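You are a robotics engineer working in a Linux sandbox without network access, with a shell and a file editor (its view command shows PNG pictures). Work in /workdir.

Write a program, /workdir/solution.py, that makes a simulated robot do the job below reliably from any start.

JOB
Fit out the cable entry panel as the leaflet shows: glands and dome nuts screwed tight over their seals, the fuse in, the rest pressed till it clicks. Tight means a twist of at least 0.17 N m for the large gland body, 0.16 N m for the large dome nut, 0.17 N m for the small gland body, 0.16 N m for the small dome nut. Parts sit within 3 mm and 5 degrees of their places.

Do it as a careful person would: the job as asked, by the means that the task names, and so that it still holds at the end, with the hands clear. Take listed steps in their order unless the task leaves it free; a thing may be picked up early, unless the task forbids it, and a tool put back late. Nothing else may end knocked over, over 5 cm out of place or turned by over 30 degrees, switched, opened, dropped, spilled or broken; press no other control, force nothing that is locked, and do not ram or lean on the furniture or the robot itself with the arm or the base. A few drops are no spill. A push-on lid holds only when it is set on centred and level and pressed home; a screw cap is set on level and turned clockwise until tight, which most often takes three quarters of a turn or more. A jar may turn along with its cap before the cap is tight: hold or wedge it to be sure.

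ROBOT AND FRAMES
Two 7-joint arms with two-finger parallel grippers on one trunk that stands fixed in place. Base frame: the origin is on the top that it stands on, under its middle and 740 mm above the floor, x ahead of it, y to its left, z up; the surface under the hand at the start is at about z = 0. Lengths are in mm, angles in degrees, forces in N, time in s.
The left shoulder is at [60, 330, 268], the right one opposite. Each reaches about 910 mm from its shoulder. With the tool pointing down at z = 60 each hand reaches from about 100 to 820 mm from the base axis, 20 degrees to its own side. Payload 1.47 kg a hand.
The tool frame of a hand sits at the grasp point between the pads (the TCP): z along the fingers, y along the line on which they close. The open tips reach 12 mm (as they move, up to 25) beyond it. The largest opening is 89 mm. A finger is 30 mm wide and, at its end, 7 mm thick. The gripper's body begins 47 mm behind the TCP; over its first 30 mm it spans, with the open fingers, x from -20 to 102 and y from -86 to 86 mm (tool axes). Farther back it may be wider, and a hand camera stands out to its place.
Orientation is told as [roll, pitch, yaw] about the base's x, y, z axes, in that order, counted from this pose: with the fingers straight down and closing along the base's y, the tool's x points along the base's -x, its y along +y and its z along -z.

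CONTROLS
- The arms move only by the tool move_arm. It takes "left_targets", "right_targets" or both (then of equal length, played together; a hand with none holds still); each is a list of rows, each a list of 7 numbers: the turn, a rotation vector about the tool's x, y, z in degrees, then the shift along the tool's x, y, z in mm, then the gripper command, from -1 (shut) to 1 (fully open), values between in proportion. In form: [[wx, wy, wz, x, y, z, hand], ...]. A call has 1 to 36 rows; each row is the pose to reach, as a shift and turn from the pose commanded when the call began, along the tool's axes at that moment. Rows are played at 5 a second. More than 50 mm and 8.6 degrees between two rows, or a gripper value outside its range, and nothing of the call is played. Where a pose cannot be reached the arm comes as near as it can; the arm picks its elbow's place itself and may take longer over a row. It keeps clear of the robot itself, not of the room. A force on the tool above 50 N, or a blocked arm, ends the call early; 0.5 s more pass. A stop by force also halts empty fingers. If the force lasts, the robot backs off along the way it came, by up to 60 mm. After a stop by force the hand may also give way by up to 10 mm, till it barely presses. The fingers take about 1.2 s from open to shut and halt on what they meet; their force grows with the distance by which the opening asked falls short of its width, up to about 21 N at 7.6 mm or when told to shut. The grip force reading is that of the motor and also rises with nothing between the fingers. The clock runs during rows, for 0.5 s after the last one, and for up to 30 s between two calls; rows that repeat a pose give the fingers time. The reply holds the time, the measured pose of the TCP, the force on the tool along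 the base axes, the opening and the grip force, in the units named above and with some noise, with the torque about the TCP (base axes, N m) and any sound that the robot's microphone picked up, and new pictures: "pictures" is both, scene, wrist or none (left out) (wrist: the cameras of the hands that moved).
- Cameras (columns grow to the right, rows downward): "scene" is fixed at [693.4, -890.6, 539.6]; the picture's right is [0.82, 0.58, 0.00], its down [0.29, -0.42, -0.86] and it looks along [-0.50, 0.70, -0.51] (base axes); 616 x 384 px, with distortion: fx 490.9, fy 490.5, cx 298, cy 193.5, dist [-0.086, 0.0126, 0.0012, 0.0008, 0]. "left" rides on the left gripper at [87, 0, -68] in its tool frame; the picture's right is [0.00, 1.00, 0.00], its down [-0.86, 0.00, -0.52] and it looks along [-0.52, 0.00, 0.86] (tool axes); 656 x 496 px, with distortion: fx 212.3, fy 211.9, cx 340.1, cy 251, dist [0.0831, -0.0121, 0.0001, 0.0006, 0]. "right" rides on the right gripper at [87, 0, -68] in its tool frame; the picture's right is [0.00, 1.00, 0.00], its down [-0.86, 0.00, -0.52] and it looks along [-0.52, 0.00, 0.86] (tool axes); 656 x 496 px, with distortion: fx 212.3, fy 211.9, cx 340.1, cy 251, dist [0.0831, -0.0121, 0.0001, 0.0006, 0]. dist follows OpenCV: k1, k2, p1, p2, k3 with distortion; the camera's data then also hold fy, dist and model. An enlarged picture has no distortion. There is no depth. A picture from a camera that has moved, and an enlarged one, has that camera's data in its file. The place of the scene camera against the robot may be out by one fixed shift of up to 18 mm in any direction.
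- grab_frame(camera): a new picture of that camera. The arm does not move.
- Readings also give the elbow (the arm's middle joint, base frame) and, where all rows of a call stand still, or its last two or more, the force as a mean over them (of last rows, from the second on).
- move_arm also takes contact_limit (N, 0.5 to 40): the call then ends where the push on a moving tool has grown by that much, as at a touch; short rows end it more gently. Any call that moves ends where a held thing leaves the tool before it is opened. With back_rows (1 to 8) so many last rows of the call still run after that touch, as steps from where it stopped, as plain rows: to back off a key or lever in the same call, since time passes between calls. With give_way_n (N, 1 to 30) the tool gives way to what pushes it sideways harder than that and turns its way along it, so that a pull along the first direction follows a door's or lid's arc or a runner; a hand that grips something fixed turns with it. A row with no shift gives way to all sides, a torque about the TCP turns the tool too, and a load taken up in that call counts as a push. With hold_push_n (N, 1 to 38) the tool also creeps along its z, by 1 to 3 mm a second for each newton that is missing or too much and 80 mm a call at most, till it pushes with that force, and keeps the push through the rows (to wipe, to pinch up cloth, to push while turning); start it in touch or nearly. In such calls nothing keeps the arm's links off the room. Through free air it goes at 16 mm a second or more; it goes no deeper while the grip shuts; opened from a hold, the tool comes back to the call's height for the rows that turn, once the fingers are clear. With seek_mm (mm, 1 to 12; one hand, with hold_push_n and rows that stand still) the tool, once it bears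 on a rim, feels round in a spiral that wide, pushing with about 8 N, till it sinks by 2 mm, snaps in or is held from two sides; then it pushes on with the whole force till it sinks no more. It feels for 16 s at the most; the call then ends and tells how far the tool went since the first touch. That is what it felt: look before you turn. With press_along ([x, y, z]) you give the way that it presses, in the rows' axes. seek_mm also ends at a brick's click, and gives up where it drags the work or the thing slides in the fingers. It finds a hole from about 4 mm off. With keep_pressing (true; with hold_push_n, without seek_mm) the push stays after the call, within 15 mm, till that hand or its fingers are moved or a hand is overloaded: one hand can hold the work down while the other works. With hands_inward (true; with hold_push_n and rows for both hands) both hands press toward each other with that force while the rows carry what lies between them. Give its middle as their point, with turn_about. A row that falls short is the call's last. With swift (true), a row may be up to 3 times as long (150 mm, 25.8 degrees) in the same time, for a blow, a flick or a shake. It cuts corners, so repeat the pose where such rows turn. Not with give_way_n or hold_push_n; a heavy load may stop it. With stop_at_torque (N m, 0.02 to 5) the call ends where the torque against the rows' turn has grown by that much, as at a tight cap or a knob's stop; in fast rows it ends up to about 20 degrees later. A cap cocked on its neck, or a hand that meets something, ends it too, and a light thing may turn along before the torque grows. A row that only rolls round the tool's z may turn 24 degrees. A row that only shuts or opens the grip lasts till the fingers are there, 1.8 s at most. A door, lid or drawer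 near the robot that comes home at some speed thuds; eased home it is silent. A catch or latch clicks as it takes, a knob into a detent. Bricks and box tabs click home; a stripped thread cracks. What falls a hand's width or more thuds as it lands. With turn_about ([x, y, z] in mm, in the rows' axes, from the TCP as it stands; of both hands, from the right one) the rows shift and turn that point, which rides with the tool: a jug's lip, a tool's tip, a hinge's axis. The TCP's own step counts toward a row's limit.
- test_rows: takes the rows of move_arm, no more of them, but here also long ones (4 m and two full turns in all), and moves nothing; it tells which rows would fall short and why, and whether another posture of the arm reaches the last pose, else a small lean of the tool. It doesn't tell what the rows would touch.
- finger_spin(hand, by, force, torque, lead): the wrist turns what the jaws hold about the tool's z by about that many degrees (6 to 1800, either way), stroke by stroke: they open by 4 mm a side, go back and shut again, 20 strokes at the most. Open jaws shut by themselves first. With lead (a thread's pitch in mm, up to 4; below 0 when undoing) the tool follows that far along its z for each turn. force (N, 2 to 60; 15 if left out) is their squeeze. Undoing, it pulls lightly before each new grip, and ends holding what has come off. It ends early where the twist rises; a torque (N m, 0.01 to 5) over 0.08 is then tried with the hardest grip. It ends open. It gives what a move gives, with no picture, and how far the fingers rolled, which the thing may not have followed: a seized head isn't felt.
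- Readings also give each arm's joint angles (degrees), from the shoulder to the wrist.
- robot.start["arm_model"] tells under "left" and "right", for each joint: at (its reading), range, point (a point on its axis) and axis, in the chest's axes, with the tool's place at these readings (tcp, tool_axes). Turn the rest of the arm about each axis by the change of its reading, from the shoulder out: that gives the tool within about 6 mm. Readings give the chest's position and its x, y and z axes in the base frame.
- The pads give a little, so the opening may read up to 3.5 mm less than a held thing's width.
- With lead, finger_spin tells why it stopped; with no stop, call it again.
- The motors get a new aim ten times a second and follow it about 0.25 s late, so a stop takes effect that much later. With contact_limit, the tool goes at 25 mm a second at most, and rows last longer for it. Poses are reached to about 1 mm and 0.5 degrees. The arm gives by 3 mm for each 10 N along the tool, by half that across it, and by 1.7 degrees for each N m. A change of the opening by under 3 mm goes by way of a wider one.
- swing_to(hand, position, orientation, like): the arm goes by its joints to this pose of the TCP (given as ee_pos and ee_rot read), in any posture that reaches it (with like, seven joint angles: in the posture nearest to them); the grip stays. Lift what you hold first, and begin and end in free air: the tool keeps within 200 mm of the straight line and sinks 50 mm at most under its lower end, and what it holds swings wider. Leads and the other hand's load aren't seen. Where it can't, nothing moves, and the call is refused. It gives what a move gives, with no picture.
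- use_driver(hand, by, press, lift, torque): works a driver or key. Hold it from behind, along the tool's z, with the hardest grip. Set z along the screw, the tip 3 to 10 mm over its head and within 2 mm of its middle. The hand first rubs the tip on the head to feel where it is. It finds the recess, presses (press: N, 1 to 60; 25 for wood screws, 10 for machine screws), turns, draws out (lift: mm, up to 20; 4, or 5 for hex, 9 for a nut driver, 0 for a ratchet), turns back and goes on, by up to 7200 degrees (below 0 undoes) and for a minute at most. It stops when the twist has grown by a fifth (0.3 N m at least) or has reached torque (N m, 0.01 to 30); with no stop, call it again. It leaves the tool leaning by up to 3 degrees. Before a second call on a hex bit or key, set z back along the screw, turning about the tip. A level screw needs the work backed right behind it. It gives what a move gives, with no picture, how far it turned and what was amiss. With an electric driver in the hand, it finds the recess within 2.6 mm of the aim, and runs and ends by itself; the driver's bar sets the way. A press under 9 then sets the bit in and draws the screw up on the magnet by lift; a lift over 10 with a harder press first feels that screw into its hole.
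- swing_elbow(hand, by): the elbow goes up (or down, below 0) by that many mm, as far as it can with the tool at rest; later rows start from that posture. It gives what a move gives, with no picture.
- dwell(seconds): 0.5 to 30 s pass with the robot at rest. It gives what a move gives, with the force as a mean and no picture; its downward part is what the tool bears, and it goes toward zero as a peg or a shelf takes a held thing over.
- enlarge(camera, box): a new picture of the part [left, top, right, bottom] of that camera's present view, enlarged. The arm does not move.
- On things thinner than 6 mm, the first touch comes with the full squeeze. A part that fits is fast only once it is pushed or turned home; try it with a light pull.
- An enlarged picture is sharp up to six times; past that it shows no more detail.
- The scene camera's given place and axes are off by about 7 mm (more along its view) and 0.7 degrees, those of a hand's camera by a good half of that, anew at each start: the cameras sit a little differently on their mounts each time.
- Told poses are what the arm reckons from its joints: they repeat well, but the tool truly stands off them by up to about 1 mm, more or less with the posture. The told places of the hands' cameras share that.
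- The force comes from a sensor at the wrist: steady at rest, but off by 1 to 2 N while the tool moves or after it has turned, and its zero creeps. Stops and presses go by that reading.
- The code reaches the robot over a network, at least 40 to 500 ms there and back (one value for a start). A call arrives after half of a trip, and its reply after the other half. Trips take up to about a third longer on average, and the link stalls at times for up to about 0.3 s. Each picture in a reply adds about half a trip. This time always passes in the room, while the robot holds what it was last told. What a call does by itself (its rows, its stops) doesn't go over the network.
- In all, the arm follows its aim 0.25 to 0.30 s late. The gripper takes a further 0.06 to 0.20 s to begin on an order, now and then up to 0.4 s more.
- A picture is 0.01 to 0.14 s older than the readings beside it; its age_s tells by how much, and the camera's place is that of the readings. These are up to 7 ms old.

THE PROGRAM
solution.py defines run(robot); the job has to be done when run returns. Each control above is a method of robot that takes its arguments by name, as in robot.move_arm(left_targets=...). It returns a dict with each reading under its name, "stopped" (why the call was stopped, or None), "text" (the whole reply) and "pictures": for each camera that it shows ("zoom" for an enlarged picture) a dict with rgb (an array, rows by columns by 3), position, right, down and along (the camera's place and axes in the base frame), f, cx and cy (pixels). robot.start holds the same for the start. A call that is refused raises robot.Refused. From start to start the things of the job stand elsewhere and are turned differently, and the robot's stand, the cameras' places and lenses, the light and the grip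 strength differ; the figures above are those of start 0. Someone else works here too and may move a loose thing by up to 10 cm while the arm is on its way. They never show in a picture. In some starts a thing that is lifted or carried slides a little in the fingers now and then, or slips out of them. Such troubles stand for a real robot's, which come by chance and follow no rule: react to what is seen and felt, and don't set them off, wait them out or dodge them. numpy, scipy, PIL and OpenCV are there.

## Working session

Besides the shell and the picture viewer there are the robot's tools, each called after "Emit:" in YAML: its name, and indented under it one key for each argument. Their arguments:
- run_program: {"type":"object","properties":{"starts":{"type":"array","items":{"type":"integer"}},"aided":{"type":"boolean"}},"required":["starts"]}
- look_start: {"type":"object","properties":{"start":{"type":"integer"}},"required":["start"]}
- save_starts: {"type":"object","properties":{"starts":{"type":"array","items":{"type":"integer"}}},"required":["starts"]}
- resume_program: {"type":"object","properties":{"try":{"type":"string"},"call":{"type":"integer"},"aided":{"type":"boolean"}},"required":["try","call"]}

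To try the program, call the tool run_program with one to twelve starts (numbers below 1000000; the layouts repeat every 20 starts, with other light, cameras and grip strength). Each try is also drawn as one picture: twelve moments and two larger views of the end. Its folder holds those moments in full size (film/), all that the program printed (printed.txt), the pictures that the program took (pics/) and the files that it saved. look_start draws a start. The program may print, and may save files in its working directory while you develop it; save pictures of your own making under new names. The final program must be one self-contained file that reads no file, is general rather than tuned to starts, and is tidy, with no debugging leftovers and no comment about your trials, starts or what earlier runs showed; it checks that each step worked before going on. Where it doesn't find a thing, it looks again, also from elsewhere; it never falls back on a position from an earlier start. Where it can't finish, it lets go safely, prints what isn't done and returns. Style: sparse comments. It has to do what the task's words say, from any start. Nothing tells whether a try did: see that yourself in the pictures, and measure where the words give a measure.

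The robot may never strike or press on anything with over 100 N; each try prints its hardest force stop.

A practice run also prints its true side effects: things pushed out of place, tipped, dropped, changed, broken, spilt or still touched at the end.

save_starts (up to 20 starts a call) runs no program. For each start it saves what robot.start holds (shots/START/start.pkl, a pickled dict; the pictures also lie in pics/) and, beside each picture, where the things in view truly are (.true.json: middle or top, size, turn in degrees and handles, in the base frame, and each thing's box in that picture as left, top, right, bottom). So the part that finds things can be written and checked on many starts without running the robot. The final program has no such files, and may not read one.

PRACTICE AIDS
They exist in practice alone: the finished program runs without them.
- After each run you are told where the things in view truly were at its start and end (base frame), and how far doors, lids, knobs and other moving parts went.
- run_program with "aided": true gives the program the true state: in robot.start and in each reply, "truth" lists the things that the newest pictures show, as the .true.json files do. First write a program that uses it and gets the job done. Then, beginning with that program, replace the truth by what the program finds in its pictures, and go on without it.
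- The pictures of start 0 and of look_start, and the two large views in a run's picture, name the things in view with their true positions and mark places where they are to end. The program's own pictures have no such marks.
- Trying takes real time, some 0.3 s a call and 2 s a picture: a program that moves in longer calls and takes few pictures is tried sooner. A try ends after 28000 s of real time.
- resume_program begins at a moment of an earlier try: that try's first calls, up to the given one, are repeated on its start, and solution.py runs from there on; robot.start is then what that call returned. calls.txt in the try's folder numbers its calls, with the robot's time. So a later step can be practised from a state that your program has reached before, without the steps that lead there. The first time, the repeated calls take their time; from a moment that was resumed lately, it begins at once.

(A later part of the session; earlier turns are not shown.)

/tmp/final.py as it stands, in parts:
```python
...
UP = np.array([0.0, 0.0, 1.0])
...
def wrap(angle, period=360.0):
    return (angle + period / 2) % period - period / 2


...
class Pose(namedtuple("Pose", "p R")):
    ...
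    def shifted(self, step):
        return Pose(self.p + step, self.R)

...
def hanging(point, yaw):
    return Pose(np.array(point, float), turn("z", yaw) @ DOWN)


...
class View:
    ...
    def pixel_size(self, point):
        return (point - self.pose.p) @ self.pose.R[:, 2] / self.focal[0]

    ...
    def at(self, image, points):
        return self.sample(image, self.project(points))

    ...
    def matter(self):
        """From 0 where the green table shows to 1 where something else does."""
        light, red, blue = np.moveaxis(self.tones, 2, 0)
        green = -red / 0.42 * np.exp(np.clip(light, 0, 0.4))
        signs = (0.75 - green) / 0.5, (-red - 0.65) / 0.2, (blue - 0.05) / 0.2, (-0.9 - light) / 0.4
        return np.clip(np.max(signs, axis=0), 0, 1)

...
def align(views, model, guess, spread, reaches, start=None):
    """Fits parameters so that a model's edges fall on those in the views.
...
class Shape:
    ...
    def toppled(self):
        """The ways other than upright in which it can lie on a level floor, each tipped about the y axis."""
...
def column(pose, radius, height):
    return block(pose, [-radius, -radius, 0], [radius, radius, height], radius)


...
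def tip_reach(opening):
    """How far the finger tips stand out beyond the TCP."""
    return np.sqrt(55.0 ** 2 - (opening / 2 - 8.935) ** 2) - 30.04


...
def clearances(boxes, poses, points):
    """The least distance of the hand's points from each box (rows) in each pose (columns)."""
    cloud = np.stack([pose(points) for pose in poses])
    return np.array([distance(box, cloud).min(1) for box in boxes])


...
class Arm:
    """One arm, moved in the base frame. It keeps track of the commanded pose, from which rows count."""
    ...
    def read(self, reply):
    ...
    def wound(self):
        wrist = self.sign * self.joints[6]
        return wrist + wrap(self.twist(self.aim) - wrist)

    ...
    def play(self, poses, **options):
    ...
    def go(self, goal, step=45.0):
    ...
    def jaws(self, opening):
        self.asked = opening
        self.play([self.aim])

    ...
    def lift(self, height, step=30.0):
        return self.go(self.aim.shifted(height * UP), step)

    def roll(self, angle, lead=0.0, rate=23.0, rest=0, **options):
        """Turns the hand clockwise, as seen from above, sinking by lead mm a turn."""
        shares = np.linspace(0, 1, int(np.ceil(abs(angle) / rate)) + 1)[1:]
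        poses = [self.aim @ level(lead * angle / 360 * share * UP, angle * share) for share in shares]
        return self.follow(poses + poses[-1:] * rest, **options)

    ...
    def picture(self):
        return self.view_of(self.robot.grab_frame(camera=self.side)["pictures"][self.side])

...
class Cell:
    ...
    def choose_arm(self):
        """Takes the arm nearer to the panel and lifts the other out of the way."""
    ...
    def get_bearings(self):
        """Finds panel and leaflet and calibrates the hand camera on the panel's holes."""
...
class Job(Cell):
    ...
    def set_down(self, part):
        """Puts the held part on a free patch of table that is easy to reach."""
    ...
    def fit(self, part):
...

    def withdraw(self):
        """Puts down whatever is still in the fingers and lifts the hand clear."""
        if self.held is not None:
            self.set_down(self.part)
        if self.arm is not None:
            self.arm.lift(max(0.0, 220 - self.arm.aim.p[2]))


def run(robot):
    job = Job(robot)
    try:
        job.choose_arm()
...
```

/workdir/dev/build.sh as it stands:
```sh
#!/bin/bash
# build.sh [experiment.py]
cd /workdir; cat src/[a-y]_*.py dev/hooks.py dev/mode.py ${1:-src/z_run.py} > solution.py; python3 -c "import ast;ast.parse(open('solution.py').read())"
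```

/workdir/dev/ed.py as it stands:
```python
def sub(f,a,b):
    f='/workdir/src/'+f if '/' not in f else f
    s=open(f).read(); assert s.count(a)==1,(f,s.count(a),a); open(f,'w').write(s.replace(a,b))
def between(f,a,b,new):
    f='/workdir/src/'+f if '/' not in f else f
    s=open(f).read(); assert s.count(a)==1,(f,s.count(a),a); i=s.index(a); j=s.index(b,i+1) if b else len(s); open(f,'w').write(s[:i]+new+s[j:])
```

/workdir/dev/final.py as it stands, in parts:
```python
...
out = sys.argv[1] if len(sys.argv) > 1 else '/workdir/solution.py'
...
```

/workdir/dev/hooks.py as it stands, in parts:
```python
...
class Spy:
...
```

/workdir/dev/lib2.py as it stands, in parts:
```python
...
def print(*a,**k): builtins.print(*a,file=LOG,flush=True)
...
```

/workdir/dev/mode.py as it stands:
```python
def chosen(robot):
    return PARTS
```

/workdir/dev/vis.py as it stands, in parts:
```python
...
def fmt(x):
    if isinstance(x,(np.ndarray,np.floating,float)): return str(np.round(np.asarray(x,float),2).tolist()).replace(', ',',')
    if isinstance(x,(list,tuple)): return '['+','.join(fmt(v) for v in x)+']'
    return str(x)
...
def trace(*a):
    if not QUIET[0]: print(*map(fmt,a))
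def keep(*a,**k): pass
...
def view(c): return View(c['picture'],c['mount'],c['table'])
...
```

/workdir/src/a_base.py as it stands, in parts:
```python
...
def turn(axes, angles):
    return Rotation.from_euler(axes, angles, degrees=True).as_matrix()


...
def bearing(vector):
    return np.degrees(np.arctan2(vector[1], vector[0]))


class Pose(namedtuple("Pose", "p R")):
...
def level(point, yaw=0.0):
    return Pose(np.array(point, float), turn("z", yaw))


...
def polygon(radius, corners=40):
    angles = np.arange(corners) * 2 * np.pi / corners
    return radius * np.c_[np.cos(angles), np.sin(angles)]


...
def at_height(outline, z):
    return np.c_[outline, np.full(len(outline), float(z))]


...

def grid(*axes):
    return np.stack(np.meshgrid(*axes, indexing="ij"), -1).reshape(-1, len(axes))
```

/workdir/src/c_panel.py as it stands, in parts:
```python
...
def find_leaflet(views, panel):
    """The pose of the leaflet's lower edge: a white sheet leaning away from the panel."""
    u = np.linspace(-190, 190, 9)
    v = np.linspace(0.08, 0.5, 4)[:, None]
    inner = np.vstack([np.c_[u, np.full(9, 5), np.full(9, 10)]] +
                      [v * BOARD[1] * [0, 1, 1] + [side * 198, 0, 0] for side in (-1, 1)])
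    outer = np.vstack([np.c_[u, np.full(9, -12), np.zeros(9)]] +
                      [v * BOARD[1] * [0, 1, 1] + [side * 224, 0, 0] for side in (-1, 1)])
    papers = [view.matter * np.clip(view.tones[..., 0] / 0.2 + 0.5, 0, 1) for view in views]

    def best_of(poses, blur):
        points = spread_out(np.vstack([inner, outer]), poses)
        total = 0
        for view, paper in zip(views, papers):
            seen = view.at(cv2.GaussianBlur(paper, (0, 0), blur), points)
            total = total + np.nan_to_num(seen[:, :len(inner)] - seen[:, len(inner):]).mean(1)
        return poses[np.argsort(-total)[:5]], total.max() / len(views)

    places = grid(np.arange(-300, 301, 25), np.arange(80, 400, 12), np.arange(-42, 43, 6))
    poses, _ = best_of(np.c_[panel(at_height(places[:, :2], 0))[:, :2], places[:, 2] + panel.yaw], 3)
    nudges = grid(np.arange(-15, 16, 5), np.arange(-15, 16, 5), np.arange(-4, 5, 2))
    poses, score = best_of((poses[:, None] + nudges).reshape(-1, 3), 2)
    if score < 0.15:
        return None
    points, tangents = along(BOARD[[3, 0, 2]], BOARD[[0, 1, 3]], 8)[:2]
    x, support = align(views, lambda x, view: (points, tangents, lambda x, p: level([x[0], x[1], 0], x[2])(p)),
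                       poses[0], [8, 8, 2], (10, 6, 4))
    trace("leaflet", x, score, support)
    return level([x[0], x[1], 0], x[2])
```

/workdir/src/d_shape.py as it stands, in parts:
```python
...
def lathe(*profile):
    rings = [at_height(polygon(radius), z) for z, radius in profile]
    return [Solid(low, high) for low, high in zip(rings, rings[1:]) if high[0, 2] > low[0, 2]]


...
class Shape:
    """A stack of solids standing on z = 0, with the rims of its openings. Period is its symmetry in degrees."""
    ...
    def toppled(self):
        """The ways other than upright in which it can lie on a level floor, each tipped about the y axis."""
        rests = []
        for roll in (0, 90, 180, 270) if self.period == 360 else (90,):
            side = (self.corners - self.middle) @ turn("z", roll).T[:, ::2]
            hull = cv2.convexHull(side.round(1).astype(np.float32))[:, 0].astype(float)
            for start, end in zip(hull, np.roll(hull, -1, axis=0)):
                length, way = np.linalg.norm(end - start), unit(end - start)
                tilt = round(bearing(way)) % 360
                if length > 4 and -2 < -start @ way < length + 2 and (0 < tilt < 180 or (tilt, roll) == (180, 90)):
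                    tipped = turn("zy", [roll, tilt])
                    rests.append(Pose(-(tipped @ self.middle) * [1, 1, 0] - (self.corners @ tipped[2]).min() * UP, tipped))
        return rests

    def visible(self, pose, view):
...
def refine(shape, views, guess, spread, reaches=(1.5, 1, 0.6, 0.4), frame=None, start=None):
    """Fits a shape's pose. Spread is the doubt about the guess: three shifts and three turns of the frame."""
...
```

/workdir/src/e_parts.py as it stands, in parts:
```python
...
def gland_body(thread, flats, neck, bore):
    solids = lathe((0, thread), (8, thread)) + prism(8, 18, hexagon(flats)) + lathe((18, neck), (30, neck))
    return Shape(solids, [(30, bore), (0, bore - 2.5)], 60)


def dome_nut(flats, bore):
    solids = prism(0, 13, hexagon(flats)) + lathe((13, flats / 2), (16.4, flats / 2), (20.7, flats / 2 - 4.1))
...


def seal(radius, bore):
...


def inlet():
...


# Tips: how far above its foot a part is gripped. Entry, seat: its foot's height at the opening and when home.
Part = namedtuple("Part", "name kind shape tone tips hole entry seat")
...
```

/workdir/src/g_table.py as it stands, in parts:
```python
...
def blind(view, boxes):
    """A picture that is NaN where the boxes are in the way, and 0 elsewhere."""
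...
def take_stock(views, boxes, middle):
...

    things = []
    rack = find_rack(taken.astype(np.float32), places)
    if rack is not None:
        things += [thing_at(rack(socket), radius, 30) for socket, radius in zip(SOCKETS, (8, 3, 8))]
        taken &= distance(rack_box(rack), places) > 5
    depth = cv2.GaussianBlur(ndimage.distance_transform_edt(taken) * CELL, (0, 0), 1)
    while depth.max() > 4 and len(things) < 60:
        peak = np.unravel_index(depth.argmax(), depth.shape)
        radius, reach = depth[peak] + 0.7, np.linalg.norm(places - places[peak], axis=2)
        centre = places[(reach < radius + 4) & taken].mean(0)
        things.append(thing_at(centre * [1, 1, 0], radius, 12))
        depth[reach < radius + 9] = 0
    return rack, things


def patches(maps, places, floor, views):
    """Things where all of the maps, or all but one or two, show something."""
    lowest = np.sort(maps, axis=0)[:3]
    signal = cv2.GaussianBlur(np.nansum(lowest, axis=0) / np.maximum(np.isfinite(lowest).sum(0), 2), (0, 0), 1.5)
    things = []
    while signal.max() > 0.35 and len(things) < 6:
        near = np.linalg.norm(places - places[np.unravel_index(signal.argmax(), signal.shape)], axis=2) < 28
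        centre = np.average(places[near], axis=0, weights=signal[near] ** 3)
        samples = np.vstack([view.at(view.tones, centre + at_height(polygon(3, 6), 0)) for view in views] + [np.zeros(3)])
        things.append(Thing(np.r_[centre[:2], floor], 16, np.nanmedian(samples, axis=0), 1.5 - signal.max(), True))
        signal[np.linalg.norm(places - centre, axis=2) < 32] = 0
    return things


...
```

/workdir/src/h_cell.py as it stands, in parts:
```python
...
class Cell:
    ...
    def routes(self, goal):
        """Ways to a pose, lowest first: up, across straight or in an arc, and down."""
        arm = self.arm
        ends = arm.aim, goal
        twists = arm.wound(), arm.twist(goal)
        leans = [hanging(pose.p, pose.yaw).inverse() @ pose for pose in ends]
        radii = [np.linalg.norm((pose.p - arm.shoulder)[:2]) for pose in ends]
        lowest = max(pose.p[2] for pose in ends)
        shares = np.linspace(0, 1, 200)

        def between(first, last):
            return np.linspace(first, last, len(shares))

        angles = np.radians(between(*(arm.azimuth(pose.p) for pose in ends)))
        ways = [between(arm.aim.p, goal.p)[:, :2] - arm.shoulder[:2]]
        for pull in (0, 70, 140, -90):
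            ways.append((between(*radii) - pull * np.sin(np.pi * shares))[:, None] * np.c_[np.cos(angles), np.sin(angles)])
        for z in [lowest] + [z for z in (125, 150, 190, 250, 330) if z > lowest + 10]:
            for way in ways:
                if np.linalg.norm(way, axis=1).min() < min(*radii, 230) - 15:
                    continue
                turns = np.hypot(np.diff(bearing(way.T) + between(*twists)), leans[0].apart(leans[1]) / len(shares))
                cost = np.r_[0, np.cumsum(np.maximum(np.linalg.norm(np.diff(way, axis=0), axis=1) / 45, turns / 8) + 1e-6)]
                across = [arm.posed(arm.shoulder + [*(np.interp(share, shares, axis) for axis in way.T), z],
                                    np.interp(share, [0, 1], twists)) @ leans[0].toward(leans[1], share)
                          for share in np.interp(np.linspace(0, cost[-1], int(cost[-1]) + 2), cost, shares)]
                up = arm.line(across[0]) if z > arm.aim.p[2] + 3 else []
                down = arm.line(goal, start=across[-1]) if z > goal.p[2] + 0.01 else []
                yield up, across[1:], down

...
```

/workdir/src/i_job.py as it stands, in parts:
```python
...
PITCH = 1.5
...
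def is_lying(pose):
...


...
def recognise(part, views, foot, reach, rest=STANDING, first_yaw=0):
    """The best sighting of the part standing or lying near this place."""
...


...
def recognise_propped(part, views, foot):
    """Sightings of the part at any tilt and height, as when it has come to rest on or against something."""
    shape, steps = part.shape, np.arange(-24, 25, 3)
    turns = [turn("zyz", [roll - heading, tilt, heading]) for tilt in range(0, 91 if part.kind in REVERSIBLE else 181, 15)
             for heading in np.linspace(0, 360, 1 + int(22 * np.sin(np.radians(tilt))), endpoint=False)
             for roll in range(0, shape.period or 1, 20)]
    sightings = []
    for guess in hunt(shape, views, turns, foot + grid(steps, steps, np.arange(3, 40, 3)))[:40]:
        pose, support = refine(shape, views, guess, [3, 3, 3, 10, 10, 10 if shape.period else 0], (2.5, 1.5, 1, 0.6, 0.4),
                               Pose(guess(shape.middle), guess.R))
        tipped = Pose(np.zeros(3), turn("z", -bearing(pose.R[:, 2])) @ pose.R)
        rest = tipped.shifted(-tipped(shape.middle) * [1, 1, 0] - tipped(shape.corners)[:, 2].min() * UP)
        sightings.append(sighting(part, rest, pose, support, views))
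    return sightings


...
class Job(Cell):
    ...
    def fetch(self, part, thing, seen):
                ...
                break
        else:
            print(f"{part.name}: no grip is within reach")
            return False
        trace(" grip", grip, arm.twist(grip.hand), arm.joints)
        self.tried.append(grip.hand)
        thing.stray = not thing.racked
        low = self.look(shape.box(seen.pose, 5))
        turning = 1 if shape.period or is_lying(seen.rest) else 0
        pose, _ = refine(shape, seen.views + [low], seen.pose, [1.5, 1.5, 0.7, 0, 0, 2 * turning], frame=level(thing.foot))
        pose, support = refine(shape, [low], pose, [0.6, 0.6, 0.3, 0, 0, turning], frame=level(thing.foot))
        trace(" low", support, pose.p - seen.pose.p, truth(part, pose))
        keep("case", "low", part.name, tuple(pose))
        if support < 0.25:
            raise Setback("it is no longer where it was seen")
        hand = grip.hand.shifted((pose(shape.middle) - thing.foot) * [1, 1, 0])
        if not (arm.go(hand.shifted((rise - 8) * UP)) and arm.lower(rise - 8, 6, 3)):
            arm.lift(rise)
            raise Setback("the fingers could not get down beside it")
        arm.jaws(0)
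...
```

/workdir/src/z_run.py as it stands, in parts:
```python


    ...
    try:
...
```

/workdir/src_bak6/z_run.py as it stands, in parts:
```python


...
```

```bash
cd /workdir; tail -3 runs/030_start305/calls.txt | cut -c1-150; grep -E "inspect" runs/030_start305/log.txt | awk '{print $1,$3,$4,$5,$8}' | awk 'NR%3==0' | head -14; grep -E "YAWS" runs/030_start305/log.txt; grep -n -B14 -m1 "YAWS" runs/030_start305/log.txt | cut -c1-150
cat > dev/x7.py <<'E'

def run(robot):
    """After a finished try: light pull on the cap, back-off torque of the nuts, then of the bodies."""
    robot = Spy(robot); side = 'left'
    robot.start = dict(robot.start, pictures=robot.grab_frame(camera=side)['pictures'])
    arm = Arm(robot, side)
    def over(p, yaw, period):
        yaw = arm.aim.yaw + wrap(yaw - arm.aim.yaw, period)
        arm.go(hanging(np.r_[arm.aim.p[:2], 140], arm.aim.yaw)); arm.go(hanging(np.r_[p[:2], 140], yaw)); arm.go(hanging(p, yaw), 10)
    arm.jaws(27); over(np.array([249.4, 192.3, 57 + 4.5 + tip_reach(15.8)]), arm.aim.yaw, 60)
    arm.jaws(0); arm.play([arm.aim] * 3); rest = arm.force
    for k in range(3):
        arm.play([arm.aim.shifted(1.1 * UP)] * 4); print('cap pull', fmt(arm.force - rest), arm.opening, arm.pops)
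        if abs(arm.force[2] - rest[2]) > 4: break
    arm.play([arm.aim.shifted(-1.1 * (k + 1) * UP)] * 3); arm.jaws(27)
    for name, p, yaw, width in (('large nut', [354.3, 261.0], -129, 37), ('small nut', [307.2, 213.7], 27, 30)):
        arm.lift(40); arm.jaws(width + 11); over(np.r_[p, 62 + 3 + tip_reach(width)], yaw, 60)
        arm.play([arm.aim] * 3); rest = arm.moment[2]; arm.jaws(0); out = []
        for k in range(14):
            arm.roll(-1.2, rest=2); out.append(arm.moment[2] - rest)
        arm.jaws(width + 11); arm.picture()
        print(name, fmt(np.array(out)), {n[:9]: t['yaw'] for n, t in DEV['truth'].items() if 'body' in n or 'nut' in n})
    arm.lift(60)
E
dev/build.sh dev/x7.py
```

```text
444 673.6 s enlarge
445 674.8 s move_arm
446 676.5 s move_arm
96 0.8 <[354.25,261.5,39.59] y17.1 2.59
174 0.85 <[306.89,214.3,42.44] y5.0 5.44
208 0.82 <[306.86,214.34,38.64] y5.4 1.64
285 0.69 <[307.29,213.88,55.08] y-25.2 0.08
343 0.71 <[354.2,261.8,64.59] y17.5 2.59
408 0.69 <[306.94,214.18,67.58] y5.0 5.58
444 0.67 <[306.93,214.24,63.7] y5.3 1.7
563 0.7 <[246.05,118.89,29.35] y-134.1 -0.15
649 0.94 <[249.14,192.5,34.78] y39.0 0.78
136  YAWS {large gla:77.0,large dom:-95.0,small gla:-104.0,small dom:-128.0}
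237  YAWS {large gla:77.0,large dom:-95.0,small gla:65.0,small dom:-128.0}
379  YAWS {large gla:77.0,large dom:-129.0,small gla:65.0,small dom:-128.0}
472  YAWS {large gla:77.0,large dom:-129.0,small gla:65.0,small dom:27.0}
69-120    move 9  p[354.3,261.5,71.9] e[0.3,-0.0,-0.26] yaw264.1 F[0.4,0.2,0.4] M0.00 o48.4 q7 60.4  
70-120  inspect 0.78 <[354.62,261.62,37.51] y82.4 t0.0> proud 0.51 TRUTH e[0.62,0.62,0.01] foot37.0 yaw82.0 eyaw0.4 tilt0
71-122    move 2  p[354.2,261.3,72.8] e[0.2,-0.28,0.66] yaw262.8 F[0.1,-0.2,0.7] M0.00 o48.4 q7 59.3  
72-123    move 2  p[354.2,261.3,72.8] e[0.1,-0.14,0.33] yaw262.8 F[0.0,-0.1,0.6] M0.00 o48.4 q7 59.3  
73-124    move 1  p[354.5,261.3,72.9] e[0.4,-0.14,0.43] yaw262.7 F[1.0,0.1,1.1] M-0.03 o37.5 q7 59.3  
74-126    move 3  p[354.5,261.3,72.9] e[0.4,-0.14,0.44] yaw262.3 F[-0.6,-0.5,4.2] M0.27 o37.2 q7 58.9  
75-127    move 3  p[354.5,261.3,72.9] e[0.4,-0.14,0.44] yaw261.4 F[-1.0,-0.5,4.0] M0.31 o37.2 q7 58.1  
76-128    move 3  p[354.5,261.3,72.8] e[0.4,-0.14,0.34] yaw260.2 F[-0.7,-0.1,3.7] M0.24 o37.2 q7 57.0  
77-130    move 3  p[354.5,261.3,72.8] e[0.4,-0.14,0.35] yaw259.3 F[-0.8,-0.7,3.9] M0.29 o37.2 q7 56.2  
78-131    move 3  p[354.5,261.3,72.8] e[0.4,-0.14,0.35] yaw258.3 F[-0.5,-0.5,0.7] M0.31 o37.2 q7 55.5  
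79-132    move 3  p[354.5,261.3,72.8] e[0.4,-0.14,0.36] yaw257.4 F[-0.1,-0.3,0.6] M0.30 o37.2 q7 54.7  
80-133    move 3  p[354.5,261.4,72.8] e[0.4,-0.04,0.36] yaw256.7 F[0.2,-0.2,0.9] M0.50 o37.2 q7 54.1  
81-135    move 1  p[354.5,261.4,72.7] e[0.4,-0.04,0.26] yaw255.7 F[0.1,0.2,0.7] M0.01 o47.6 q7 53.3  
82-136    move 3  p[354.3,261.4,106.8] e[0.2,-0.04,-0.2] yaw255.7 F[-0.1,0.1,0.6] M0.00 o47.6 q7 54.4  
83:136  YAWS {large gla:77.0,large dom:-95.0,small gla:-104.0,small dom:-128.0}
```

Emit:
resume_program:
  try: "030_start305"
  call: 446
  aided: true

```text
start 305: the program ran to its end; ended at 753 s after 59 calls; force stops 0; side effects: none; picture: runs/031_start305/film.png
truly, at the start (base frame, mm): red gland seal middle [459.0, 378.0, 11.0], turned -120.0 degrees; blue gland seal middle [567.0, 365.0, 11.0], turned -111.0 degrees; fuse middle [187.0, -96.0, 20.0], turned -162.0 degrees; large gland body middle [375.0, 466.0, 16.0], turned -118.0 degrees; large dome nut middle [436.0, 223.0, 11.0], turned -95.0 degrees; small gland body middle [447.0, 515.0, 16.0], turned -104.0 degrees; small dome nut middle [596.0, 292.0, 11.0], turned -128.0 degrees; mains inlet middle [150.0, 170.0, 14.0], turned -129.0 degrees; green indicator middle [149.0, -108.0, 22.0], turned -162.0 degrees; white grommet middle [110.0, -6.0, 9.0], turned -118.0 degrees; fuse holder middle [225.0, -83.0, 20.0], turned -162.0 degrees; leaflet middle [548.0, 17.0, 133.0], turned -144.0 degrees; parts block middle [187.0, -96.0, 8.0], turned -162.0 degrees
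truly, at the end (base frame, mm): red gland seal middle [355.0, 261.0, 66.0], turned -120.0 degrees; blue gland seal middle [307.0, 214.0, 66.0], turned -125.0 degrees; large gland body middle [354.0, 261.0, 53.0], turned 89.0 degrees; large dome nut middle [354.0, 261.0, 72.0], turned -113.0 degrees; small gland body middle [307.0, 214.0, 53.0], turned 76.0 degrees; small dome nut middle [307.0, 214.0, 72.0], turned 43.0 degrees; mains inlet middle [246.0, 119.0, 43.0], turned -135.0 degrees; green indicator middle [284.0, 157.0, 43.0], turned -124.0 degrees; white grommet middle [209.0, 156.0, 47.0], turned -107.0 degrees; fuse holder middle [249.0, 192.0, 41.0], turned -123.0 degrees; fuse cap middle [249.0, 192.0, 64.0], turned -124.0 degrees; leaflet middle [548.0, 17.0, 133.0], turned -144.0 degrees; parts block middle [187.0, -95.0, 8.0], turned -162.0 degrees
cap pull [0.9,-0.8,-3.2] 16.0 0
cap pull [0.4,-0.1,-0.3] 16.0 1
cap pull [0.1,-0.2,-0.2] 16.0 1
large nut [-0.27,-0.27,-0.27,-0.27,-0.25,-0.25,-0.27,-0.23,-0.24,-0.21,-0.19,-0.24,-0.18,-0.18] {'large gla': 89.0, 'large dom': -113.0, 'small gla': 65.0, 'small dom': 27.0}
small nut [-0.24,-0.21,-0.23,-0.24,-0.21,-0.22,-0.23,-0.2,-0.23,-0.19,-0.19,-0.17,-0.18,-0.19] {'large gla': 89.0, 'large dom': -113.0, 'small gla': 76.0, 'small dom': 43.0}
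```

```bash
cd /workdir; for f in src/*.py; do awk -v f=$f 'length>120 && $0 !~ /^ *(trace|keep)\(/ {print f":"FNR": "$0}' $f; done
```

```text
src/c_panel.py:27:     flat = (points[:, 0] + 1j * points[:, 1]) * np.exp(1j * np.radians(poses[:, 2:])) + poses[:, :1] + 1j * poses[:, 1:2]
src/d_shape.py:56:         volumes = [np.ptp(solid.low[:, 0]) * np.ptp(solid.low[:, 1]) * (solid.high - solid.low)[0, 2] for solid in solids]
src/d_shape.py:84:                     rests.append(Pose(-(tipped @ self.middle) * [1, 1, 0] - (self.corners @ tipped[2]).min() * UP, tipped))
src/d_shape.py:110:     inward, outward = (cv2.distanceTransform(side, cv2.DIST_L2, 5) * view.pixel_size(pose.p) for side in (mask, 1 - mask))
src/e_parts.py:42:     Part("white grommet", "snap", Shape(lathe((0, 10.7), (7, 10.7), (7, 15), (15, 15), (17, 13)), [(17, 6.9), (16, 5.9)]),
src/e_parts.py:45:     Part("fuse cap", "cap", Shape(lathe((0, 7.9), (13.2, 7.9), (14, 7.1)), [(0, 3.4)]), (0.1, 0.5, -0.6), 3.5, "FUSE", 63, 56),
src/g_table.py:68:             best, best_score = level(places[np.unravel_index(scores.argmax(), scores.shape)] * [1, 1, 0], yaw), scores.max()
src/g_table.py:119:         samples = np.vstack([view.at(view.tones, centre + at_height(polygon(3, 6), 0)) for view in views] + [np.zeros(3)])
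src/g_table.py:139:             change = view.at(view.tones + blind(view, boxes + view.fingers)[..., None], places) - first.at(first.tones, places)
src/h_cell.py:23:         boxes += [column(pose, part.shape.radius, part.shape.height) for part, pose in self.fitted if part.hole != without]
src/h_cell.py:42:         gaps = np.min([clearances(boxes, [hand.shifted(z * UP) for hand in hands], points) for z in (0, 40, 90)], axis=0)
src/h_cell.py:46:         cost += np.abs(twists - (arm.wound() if twist is None else twist)) / 40 + [abs(180 - hand.tilt) / 10 for hand in hands]
src/h_cell.py:51:             possible &= [np.linalg.norm(hand.p - old.p) > 15 or abs(wrap(hand.yaw - old.yaw, 180)) > 25 for hand in hands]
src/h_cell.py:70:             ways.append((between(*radii) - pull * np.sin(np.pi * shares))[:, None] * np.c_[np.cos(angles), np.sin(angles)])
src/h_cell.py:76:                 cost = np.r_[0, np.cumsum(np.maximum(np.linalg.norm(np.diff(way, axis=0), axis=1) / 45, turns / 8) + 1e-6)]
src/h_cell.py:189:             thing.stray = all(old.stray or np.linalg.norm(old.foot - thing.foot) > 8 for old in known) and not thing.racked
src/i_job.py:65:     return [recognise(part, views, foot, 14, rest, yaw) for rest in rests for yaw in range(0, 360 if is_lying(rest) else 1, 90)]
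src/i_job.py:71:     turns = [turn("zyz", [roll - heading, tilt, heading]) for tilt in range(0, 91 if part.kind in REVERSIBLE else 181, 15)
src/i_job.py:76:         pose, support = refine(shape, views, guess, [3, 3, 3, 10, 10, 10 if shape.period else 0], (2.5, 1.5, 1, 0.6, 0.4),
src/i_job.py:283:         tiers += [(about, rest.tilt) for about in sorted(range(0, alike, 15), key=lambda a: (abs(wrap(a, 90)), a % 180))]
src/i_job.py:315:         pose, _ = refine(shape, seen.views + [low], seen.pose, [1.5, 1.5, 0.7, 0, 0, 2 * turning], frame=level(thing.foot))
src/i_job.py:385:         cost = sum(np.clip(excess, 0, None) for excess in (90 - room, abs(reach - 400) - 80, 110 - spots[:, 0], away - 380))
src/i_job.py:442:         found, support = refine(socket, [view], base_pose, [0.5, 0.5, 0, 0, 0, 2 if socket.period else 0], (1, 0.6, 0.4))
src/i_job.py:509:         """The pose of a part in its place, which may stand higher or be turned. It is looked at from up to three sides."""
src/i_job.py:559:                 resisted = not arm.roll(min(twist + 150, 300), PITCH, 23 if proud > 2 else 9, rest=1, stop_at_torque=0.25)
src/i_job.py:578:             if arm.snaps > snaps or not arm.play([arm.aim] * 5, hold_push_n=force, press_along=(way @ arm.aim.R).tolist()):
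```

```bash
cd /workdir/dev; python3 - <<'E'
from ed import *
sub('c_panel.py','''    flat = (points[:, 0] + 1j * points[:, 1]) * np.exp(1j * np.radians(poses[:, 2:])) + poses[:, :1] + 1j * poses[:, 1:2]
''','''    x, y, yaw = poses.T[..., None]
    flat = (points[:, 0] + 1j * points[:, 1]) * np.exp(1j * np.radians(yaw)) + x + 1j * y
''')
sub('c_panel.py','''    x, support = align(views, lambda x, view: (points, tangents, lambda x, p: level([x[0], x[1], 0], x[2])(p)),
                       poses[0], [8, 8, 2], (10, 6, 4))
    trace("leaflet", x, score, support)''','''    x, _ = align(views, lambda x, view: (points, tangents, lambda x, p: level([x[0], x[1], 0], x[2])(p)),
                 poses[0], [8, 8, 2], (10, 6, 4))
    trace("leaflet", x, score)''')
sub('d_shape.py','''        volumes = [np.ptp(solid.low[:, 0]) * np.ptp(solid.low[:, 1]) * (solid.high - solid.low)[0, 2] for solid in solids]
''','''        volumes = [np.ptp(solid.low[:, :2], axis=0).prod() * (solid.high - solid.low)[0, 2] for solid in solids]
''')
sub('d_shape.py','''                    tipped = turn("zy", [roll, tilt])
                    rests.append(Pose(-(tipped @ self.middle) * [1, 1, 0] - (self.corners @ tipped[2]).min() * UP, tipped))
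        return rests
''','''                    rests.append(self.resting(turn("zy", [roll, tilt])))
        return rests

    def resting(self, turned):
        """Its pose, turned like this, with its middle over the origin and its lowest corner on z = 0."""
        return Pose(-(turned @ self.middle) * [1, 1, 0] - (self.corners @ turned[2]).min() * UP, turned)
''')
sub('i_job.py','''        tipped = Pose(np.zeros(3), turn("z", -bearing(pose.R[:, 2])) @ pose.R)
        rest = tipped.shifted(-tipped(shape.middle) * [1, 1, 0] - tipped(shape.corners)[:, 2].min() * UP)
''','''        rest = shape.resting(turn("z", -bearing(pose.R[:, 2])) @ pose.R)
''')
sub('d_shape.py','''    inward, outward = (cv2.distanceTransform(side, cv2.DIST_L2, 5) * view.pixel_size(pose.p) for side in (mask, 1 - mask))
    inner, outer = (view.matter[(depth > 0.5) & (depth < 2.5)] for depth in (inward, outward))
''','''    depths = (cv2.distanceTransform(side, cv2.DIST_L2, 5) * view.pixel_size(pose.p) for side in (mask, 1 - mask))
    inner, outer = (view.matter[(depth > 0.5) & (depth < 2.5)] for depth in depths)
''')
between('e_parts.py','# Tips: how far',None,'''INDICATOR = Shape(lathe((0, 7.7), (20, 7.7), (20, 11), (28, 11), (28, 9.1), (35, 8.8)))
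HOLDER = Shape(lathe((0, 6.3), (20, 6.3), (20, 10), (30.7, 10)), [(30.2, 3.4)])
GROMMET = Shape(lathe((0, 10.7), (7, 10.7), (7, 15), (15, 15), (17, 13)), [(17, 6.9), (16, 5.9)])
FUSE = Shape(lathe((0, 3.1), (31.5, 3.1)))
CAP = Shape(lathe((0, 7.9), (13.2, 7.9), (14, 7.1)), [(0, 3.4)])

# Tips: how far above its foot a part is gripped. Entry, seat: its foot's height at the opening and when home.
Part = namedtuple("Part", "name kind shape tone tips hole entry seat")
REVERSIBLE = ("seal", "fuse")
BLACK, GREY = (-0.55, 0, 0), (0.45, 0, 0)
PARTS = [
    Part("large gland body", "body", gland_body(15.3, 37, 15.8, 12.7), BLACK, 10.5, "M32", 45, 37),
    Part("small gland body", "body", gland_body(12, 30, 12.2, 9.1), GREY, 10.5, "M25", 45, 37),
    Part("red gland seal", "seal", seal(12.4, 7.9), (-0.1, 0.75, -0.25), 15.5, "M32", 68, 55),
    Part("blue gland seal", "seal", seal(8.9, 4.4), (0, -0.5, 0.45), 15.5, "M25", 68, 55),
    Part("large dome nut", "nut", dome_nut(37, 8.6), BLACK, 3, "M32", 77, 62),
    Part("small dome nut", "nut", dome_nut(30, 5.0), GREY, 3, "M25", 77, 62),
    Part("green indicator", "snap", INDICATOR, (-0.3, -1.15, -0.6), 22.5, "ON", 45, 25),
    Part("mains inlet", "snap", inlet(), BLACK, 19.5, "230 V", 45, 29.5),
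    Part("fuse holder", "snap", HOLDER, (-0.25, 0.25, -0.14), 23, "FUSE", 45, 25),
    Part("white grommet", "snap", GROMMET, (0.6, 0, 0), 9.5, "DATA", 45, 38),
    Part("fuse", "fuse", FUSE, GREY, 24, "FUSE", 56, 34),
    Part("fuse cap", "cap", CAP, (0.1, 0.5, -0.6), 3.5, "FUSE", 63, 56),
]
''')
sub('g_table.py','''            best, best_score = level(places[np.unravel_index(scores.argmax(), scores.shape)] * [1, 1, 0], yaw), scores.max()
''','''            best, best_score = level(places[peak_of(scores)] * [1, 1, 0], yaw), scores.max()
''')
sub('g_table.py','np.unravel_index(depth.argmax(), depth.shape)','peak_of(depth)')
sub('g_table.py','np.unravel_index(signal.argmax(), signal.shape)','peak_of(signal)')
sub('d_shape.py','np.unravel_index(scores.argmax(), scores.shape)','peak_of(scores)')
sub('a_base.py','''def grid(*axes):''','''def peak_of(values):
    return np.unravel_index(values.argmax(), values.shape)


def grid(*axes):''')
sub('g_table.py','''        samples = np.vstack([view.at(view.tones, centre + at_height(polygon(3, 6), 0)) for view in views] + [np.zeros(3)])
''','''        ring = centre + at_height(polygon(3, 6), 0)
        samples = np.vstack([view.at(view.tones, ring) for view in views] + [np.zeros(3)])
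''')
sub('g_table.py','''            change = view.at(view.tones + blind(view, boxes + view.fingers)[..., None], places) - first.at(first.tones, places)
''','''            tones = view.tones + blind(view, boxes + view.fingers)[..., None]
            change = view.at(tones, places) - first.at(first.tones, places)
''')
sub('h_cell.py','''        boxes += [column(pose, part.shape.radius, part.shape.height) for part, pose in self.fitted if part.hole != without]
''','''        boxes += [column(pose, part.shape.radius, part.shape.height)
                  for part, pose in self.fitted if part.hole != without]
''')
sub('h_cell.py','''        gaps = np.min([clearances(boxes, [hand.shifted(z * UP) for hand in hands], points) for z in (0, 40, 90)], axis=0)
''','''        gaps = np.min([clearances(boxes, [hand.shifted(z * UP) for hand in hands], points) for z in (0, 40, 90)], 0)
''')
sub('h_cell.py','''        cost += np.abs(twists - (arm.wound() if twist is None else twist)) / 40 + [abs(180 - hand.tilt) / 10 for hand in hands]
''','''        cost += [abs(180 - hand.tilt) / 10 for hand in hands]
        cost += np.abs(twists - (arm.wound() if twist is None else twist)) / 40
''')
sub('h_cell.py','''            possible &= [np.linalg.norm(hand.p - old.p) > 15 or abs(wrap(hand.yaw - old.yaw, 180)) > 25 for hand in hands]
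''','''            possible &= [np.linalg.norm(hand.p - old.p) > 15 or abs(wrap(hand.yaw - old.yaw, 180)) > 25
                         for hand in hands]
''')
sub('h_cell.py','''        ways = [between(arm.aim.p, goal.p)[:, :2] - arm.shoulder[:2]]
        for pull in (0, 70, 140, -90):
            ways.append((between(*radii) - pull * np.sin(np.pi * shares))[:, None] * np.c_[np.cos(angles), np.sin(angles)])
''','''        outward = np.c_[np.cos(angles), np.sin(angles)]
        ways = [between(arm.aim.p, goal.p)[:, :2] - arm.shoulder[:2]]
        ways += [(between(*radii) - pull * np.sin(np.pi * shares))[:, None] * outward for pull in (0, 70, 140, -90)]
''')
sub('h_cell.py','''                cost = np.r_[0, np.cumsum(np.maximum(np.linalg.norm(np.diff(way, axis=0), axis=1) / 45, turns / 8) + 1e-6)]
''','''                lengths = np.linalg.norm(np.diff(way, axis=0), axis=1)
                cost = np.r_[0, np.cumsum(np.maximum(lengths / 45, turns / 8) + 1e-6)]
''')
sub('h_cell.py','''            thing.stray = all(old.stray or np.linalg.norm(old.foot - thing.foot) > 8 for old in known) and not thing.racked
''','''            new = all(old.stray or np.linalg.norm(old.foot - thing.foot) > 8 for old in known)
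            thing.stray = new and not thing.racked
''')
sub('i_job.py','''    return [recognise(part, views, foot, 14, rest, yaw) for rest in rests for yaw in range(0, 360 if is_lying(rest) else 1, 90)]
''','''    return [recognise(part, views, foot, 14, rest, yaw)
            for rest in rests for yaw in range(0, 360 if is_lying(rest) else 1, 90)]
''')
sub('i_job.py','''    turns = [turn("zyz", [roll - heading, tilt, heading]) for tilt in range(0, 91 if part.kind in REVERSIBLE else 181, 15)
''','''    turns = [turn("zyz", [roll - heading, tilt, heading])
             for tilt in range(0, 91 if part.kind in REVERSIBLE else 181, 15)
''')
sub('i_job.py','''        pose, support = refine(shape, views, guess, [3, 3, 3, 10, 10, 10 if shape.period else 0], (2.5, 1.5, 1, 0.6, 0.4),
                               Pose(guess(shape.middle), guess.R))
''','''        spread, frame = [3, 3, 3, 10, 10, 10 if shape.period else 0], Pose(guess(shape.middle), guess.R)
        pose, support = refine(shape, views, guess, spread, (2.5, 1.5, 1, 0.6, 0.4), frame)
''')
sub('i_job.py','''        tiers += [(about, rest.tilt) for about in sorted(range(0, alike, 15), key=lambda a: (abs(wrap(a, 90)), a % 180))]
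''','''        squarest_first = sorted(range(0, alike, 15), key=lambda about: (abs(wrap(about, 90)), about % 180))
        tiers += [(about, rest.tilt) for about in squarest_first]
''')
sub('i_job.py','''        turning = 1 if shape.period or is_lying(seen.rest) else 0
        pose, _ = refine(shape, seen.views + [low], seen.pose, [1.5, 1.5, 0.7, 0, 0, 2 * turning], frame=level(thing.foot))
        pose, support = refine(shape, [low], pose, [0.6, 0.6, 0.3, 0, 0, turning], frame=level(thing.foot))
''','''        turning, floor = 1 if shape.period or is_lying(seen.rest) else 0, level(thing.foot)
        pose, _ = refine(shape, seen.views + [low], seen.pose, [1.5, 1.5, 0.7, 0, 0, 2 * turning], frame=floor)
        pose, support = refine(shape, [low], pose, [0.6, 0.6, 0.3, 0, 0, turning], frame=floor)
''')
sub('i_job.py','''        cost = sum(np.clip(excess, 0, None) for excess in (90 - room, abs(reach - 400) - 80, 110 - spots[:, 0], away - 380))
''','''        cost = np.clip([90 - room, abs(reach - 400) - 80, 110 - spots[:, 0], away - 380], 0, None).sum(0)
''')
sub('i_job.py','''        found, support = refine(socket, [view], base_pose, [0.5, 0.5, 0, 0, 0, 2 if socket.period else 0], (1, 0.6, 0.4))
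''','''        spread = [0.5, 0.5, 0, 0, 0, 2 if socket.period else 0]
        found, support = refine(socket, [view], base_pose, spread, (1, 0.6, 0.4))
''')
sub('i_job.py','''"""The pose of a part in its place, which may stand higher or be turned. It is looked at from up to three sides."""''','''"""The pose of a part in its place, where it may stand higher or be turned. Looks from up to three sides."""''')
sub('i_job.py','''                resisted = not arm.roll(min(twist + 150, 300), PITCH, 23 if proud > 2 else 9, rest=1, stop_at_torque=0.25)
''','''                stroke, rate = min(twist + 150, 300), 23 if proud > 2 else 9
                resisted = not arm.roll(stroke, PITCH, rate, rest=1, stop_at_torque=0.25)
''')
sub('i_job.py','''            if arm.snaps > snaps or not arm.play([arm.aim] * 5, hold_push_n=force, press_along=(way @ arm.aim.R).tolist()):
                break
''','''            pressed = arm.play([arm.aim] * 5, hold_push_n=force, press_along=(way @ arm.aim.R).tolist())
            if arm.snaps > snaps or not pressed:
                break
''')
E
grep -n -A14 "def press" ../src/i_job.py
```

```text
573:    def press(self, part, pose, forces, opening=0.0):
574-        """Presses the part down with the finger tips, harder each time, until a click is heard."""
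575-        arm, snaps = self.arm, self.arm.snaps
576-        arm.go(hanging(pose([0, 0, part.shape.height + tip_reach(opening) + 4]), arm.aim.yaw), 15)
577-        arm.jaws(opening)
578-        arm.lower(pose.p[2] - part.seat + 7.5, 4)
579-        # The arm gives outward as it pushes, so the push leans toward the shoulder.
580-        way = unit(0.28 * unit((arm.shoulder - pose.p) * [1, 1, 0]) - UP)
581-        for force in forces:
582-            pressed = arm.play([arm.aim] * 5, hold_push_n=force, press_along=(way @ arm.aim.R).tolist())
583-            if arm.snaps > snaps or not pressed:
584-                break
585-        trace(" pressed", part.name, force, arm.snaps, arm.pops)
586-        arm.go(arm.aim.shifted(-10 * way), 5)
587-        arm.jaws(self.width + 10)
```

```bash
cd /workdir/dev; python3 - <<'E'
from ed import *
sub('i_job.py','''        for force in forces:
            pressed = arm.play([arm.aim] * 5, hold_push_n=force, press_along=(way @ arm.aim.R).tolist())
            if arm.snaps > snaps or not pressed:
                break
''','''        in_hand = (way @ arm.aim.R).tolist()
        for force in forces:
            if arm.snaps > snaps or not arm.play([arm.aim] * 5, hold_push_n=force, press_along=in_hand):
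                break
''')
between('i_job.py','    def withdraw(self):',None,'''    def withdraw(self):
        """Lets go of whatever is still in the fingers and lifts the hand clear."""
        arm = self.arm
        try:
            if self.held is not None:
                self.set_down(self.part)
            elif arm.asked < arm.opening - 1:
                arm.jaws(arm.opening + 10)
        finally:
            arm.lift(max(0.0, 220 - arm.aim.p[2]))
''')
open('/workdir/src/z_run.py','w').write('''

def run(robot):
    robot = Spy(robot)  # dev
    job = Job(robot)
    try:
        job.choose_arm()
        job.get_bearings()
        keep("setup", job)
        for part in chosen(robot):
            job.fit(part)
    except Exception as trouble:
        trace("TROUBLE", __import__("traceback").format_exc())
        print(f"Stopped: {trouble}")
    try:
        if job.arm is not None:
            job.withdraw()
    except Exception as trouble:
        trace("TROUBLE", __import__("traceback").format_exc())
        print(f"While withdrawing: {trouble}")
    done = [part.name for part, _ in job.fitted]
    missing = [f"the {part.name} is not fitted" for part in PARTS if part.name not in done] + job.doubts
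    print("Not done: " + "; ".join(missing) if missing else "The panel is fitted out.")
    keep("end", job)
''')
E
cd ..; python3 dev/final.py /tmp/final.py; cat dev/vis.py | head -40; python3 - <<'E'
import sys,glob,numpy as np
def load(d):
    ns={'trace':lambda *a:None,'keep':lambda *a:None,'truth':lambda *a:''}
    exec(''.join(open(f).read() for f in sorted(glob.glob(d+'/[a-y]_*.py'))),ns); return ns
a,b=load('/workdir/src_bak8'),load('/workdir/src')
for p,q in zip(a['PARTS'],b['PARTS']):
    assert p.name==q.name and p[3:]==q[3:] and np.allclose(p.shape.corners,q.shape.corners) and np.allclose(p.shape.middle,q.shape.middle)
    assert all(np.allclose(x[0],y[0]) for x,y in zip(p.shape.rims,q.shape.rims)) and len(p.shape.rims)==len(q.shape.rims)
    r,s=p.shape.toppled(),q.shape.toppled(); assert len(r)==len(s) and all(np.allclose(x.p,y.p) and np.allclose(x.R,y.R) for x,y in zip(r,s))
P=np.random.rand(7,3)*50; Q=np.random.rand(5,3)*90
assert np.allclose(a['spread_out'](P,Q),b['spread_out'](P,Q)); print('same')
E
```

```text
unused local search row
unused local hunt row
undefined set()
1853 lines; 0 over 120; longest 120
import sys,glob,pickle,json,time,os
import numpy as np
from PIL import Image
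sys.path.insert(0,'/workdir/dev')
def fmt(x):
    if isinstance(x,(np.ndarray,np.floating,float)): return str(np.round(np.asarray(x,float),2).tolist()).replace(', ',',')
    if isinstance(x,(list,tuple)): return '['+','.join(fmt(v) for v in x)+']'
    return str(x)
QUIET=[False]
def trace(*a):
    if not QUIET[0]: print(*map(fmt,a))
def keep(*a,**k): pass
def truth(*a): return ""
for f in sorted(glob.glob('/workdir/src/[a-y]_*.py')): exec(compile(open(f).read(),f,'exec'))
def load(f):
    d=json.load(open(f.replace('.png','.json'))); d['rgb']=np.array(Image.open(f).convert('RGB')); return d
def canvas(v): return np.ascontiguousarray(np.clip(v.rgb,0,255).astype(np.uint8))
def dots(im,uv,c=(255,0,255),r=0):
    for u in uv:
        if np.isfinite(u).all() and abs(u).max()<5000: cv2.circle(im,(int(round(u[0])),int(round(u[1]))),r,c,-1)
def sheet(ims,cols,scale=1,out='/workdir/v/a.png'):
    h=max(i.shape[0] for i in ims); w=max(i.shape[1] for i in ims)
    ims=[np.pad(i,((0,h-i.shape[0]),(0,w-i.shape[1]),(0,0))) for i in ims]; ims+=[ims[0]*0]*(-len(ims)%cols)
    big=np.vstack([np.hstack(ims[i:i+cols]) for i in range(0,len(ims),cols)])
    if scale!=1: big=cv2.resize(big,None,fx=scale,fy=scale,interpolation=cv2.INTER_AREA if scale<1 else cv2.INTER_CUBIC)
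    Image.fromarray(big).save(out)
def label(im,t,y=14): cv2.putText(im,t,(3,y),0,.5,(255,255,0),1,cv2.LINE_AA); return im
def cases(pattern):
    out=[]
    for f in sorted(glob.glob(f'/workdir/runs/{pattern}/cases.pkl')):
        with open(f,'rb') as h:
            while True:
                try: c=pickle.load(h)
                except EOFError: break
                c['run']=f.split('/')[-2]; c['hand']=Pose(*c['hand']); out.append(c)
    return out
def view(c): return View(c['picture'],c['mount'],c['table'])
PART={p.name:p for p in PARTS}
SEAT=Pose(np.array([87,0,-68.]),np.array([[0,1,0],[-.857,0,-.515],[-.515,0,.857]]).T)
def tile(v,items,size=380,pad=1.5,mid=None,rad=None):
same
```

```bash
cd /workdir; python3 dev/final.py >/dev/null; cp solution.py dev/final_v1.py; cp -r src src_v1; grep -nE "trace|keep\(|Spy|chosen|open\(|truth" solution.py
```

```text
(no output)
```

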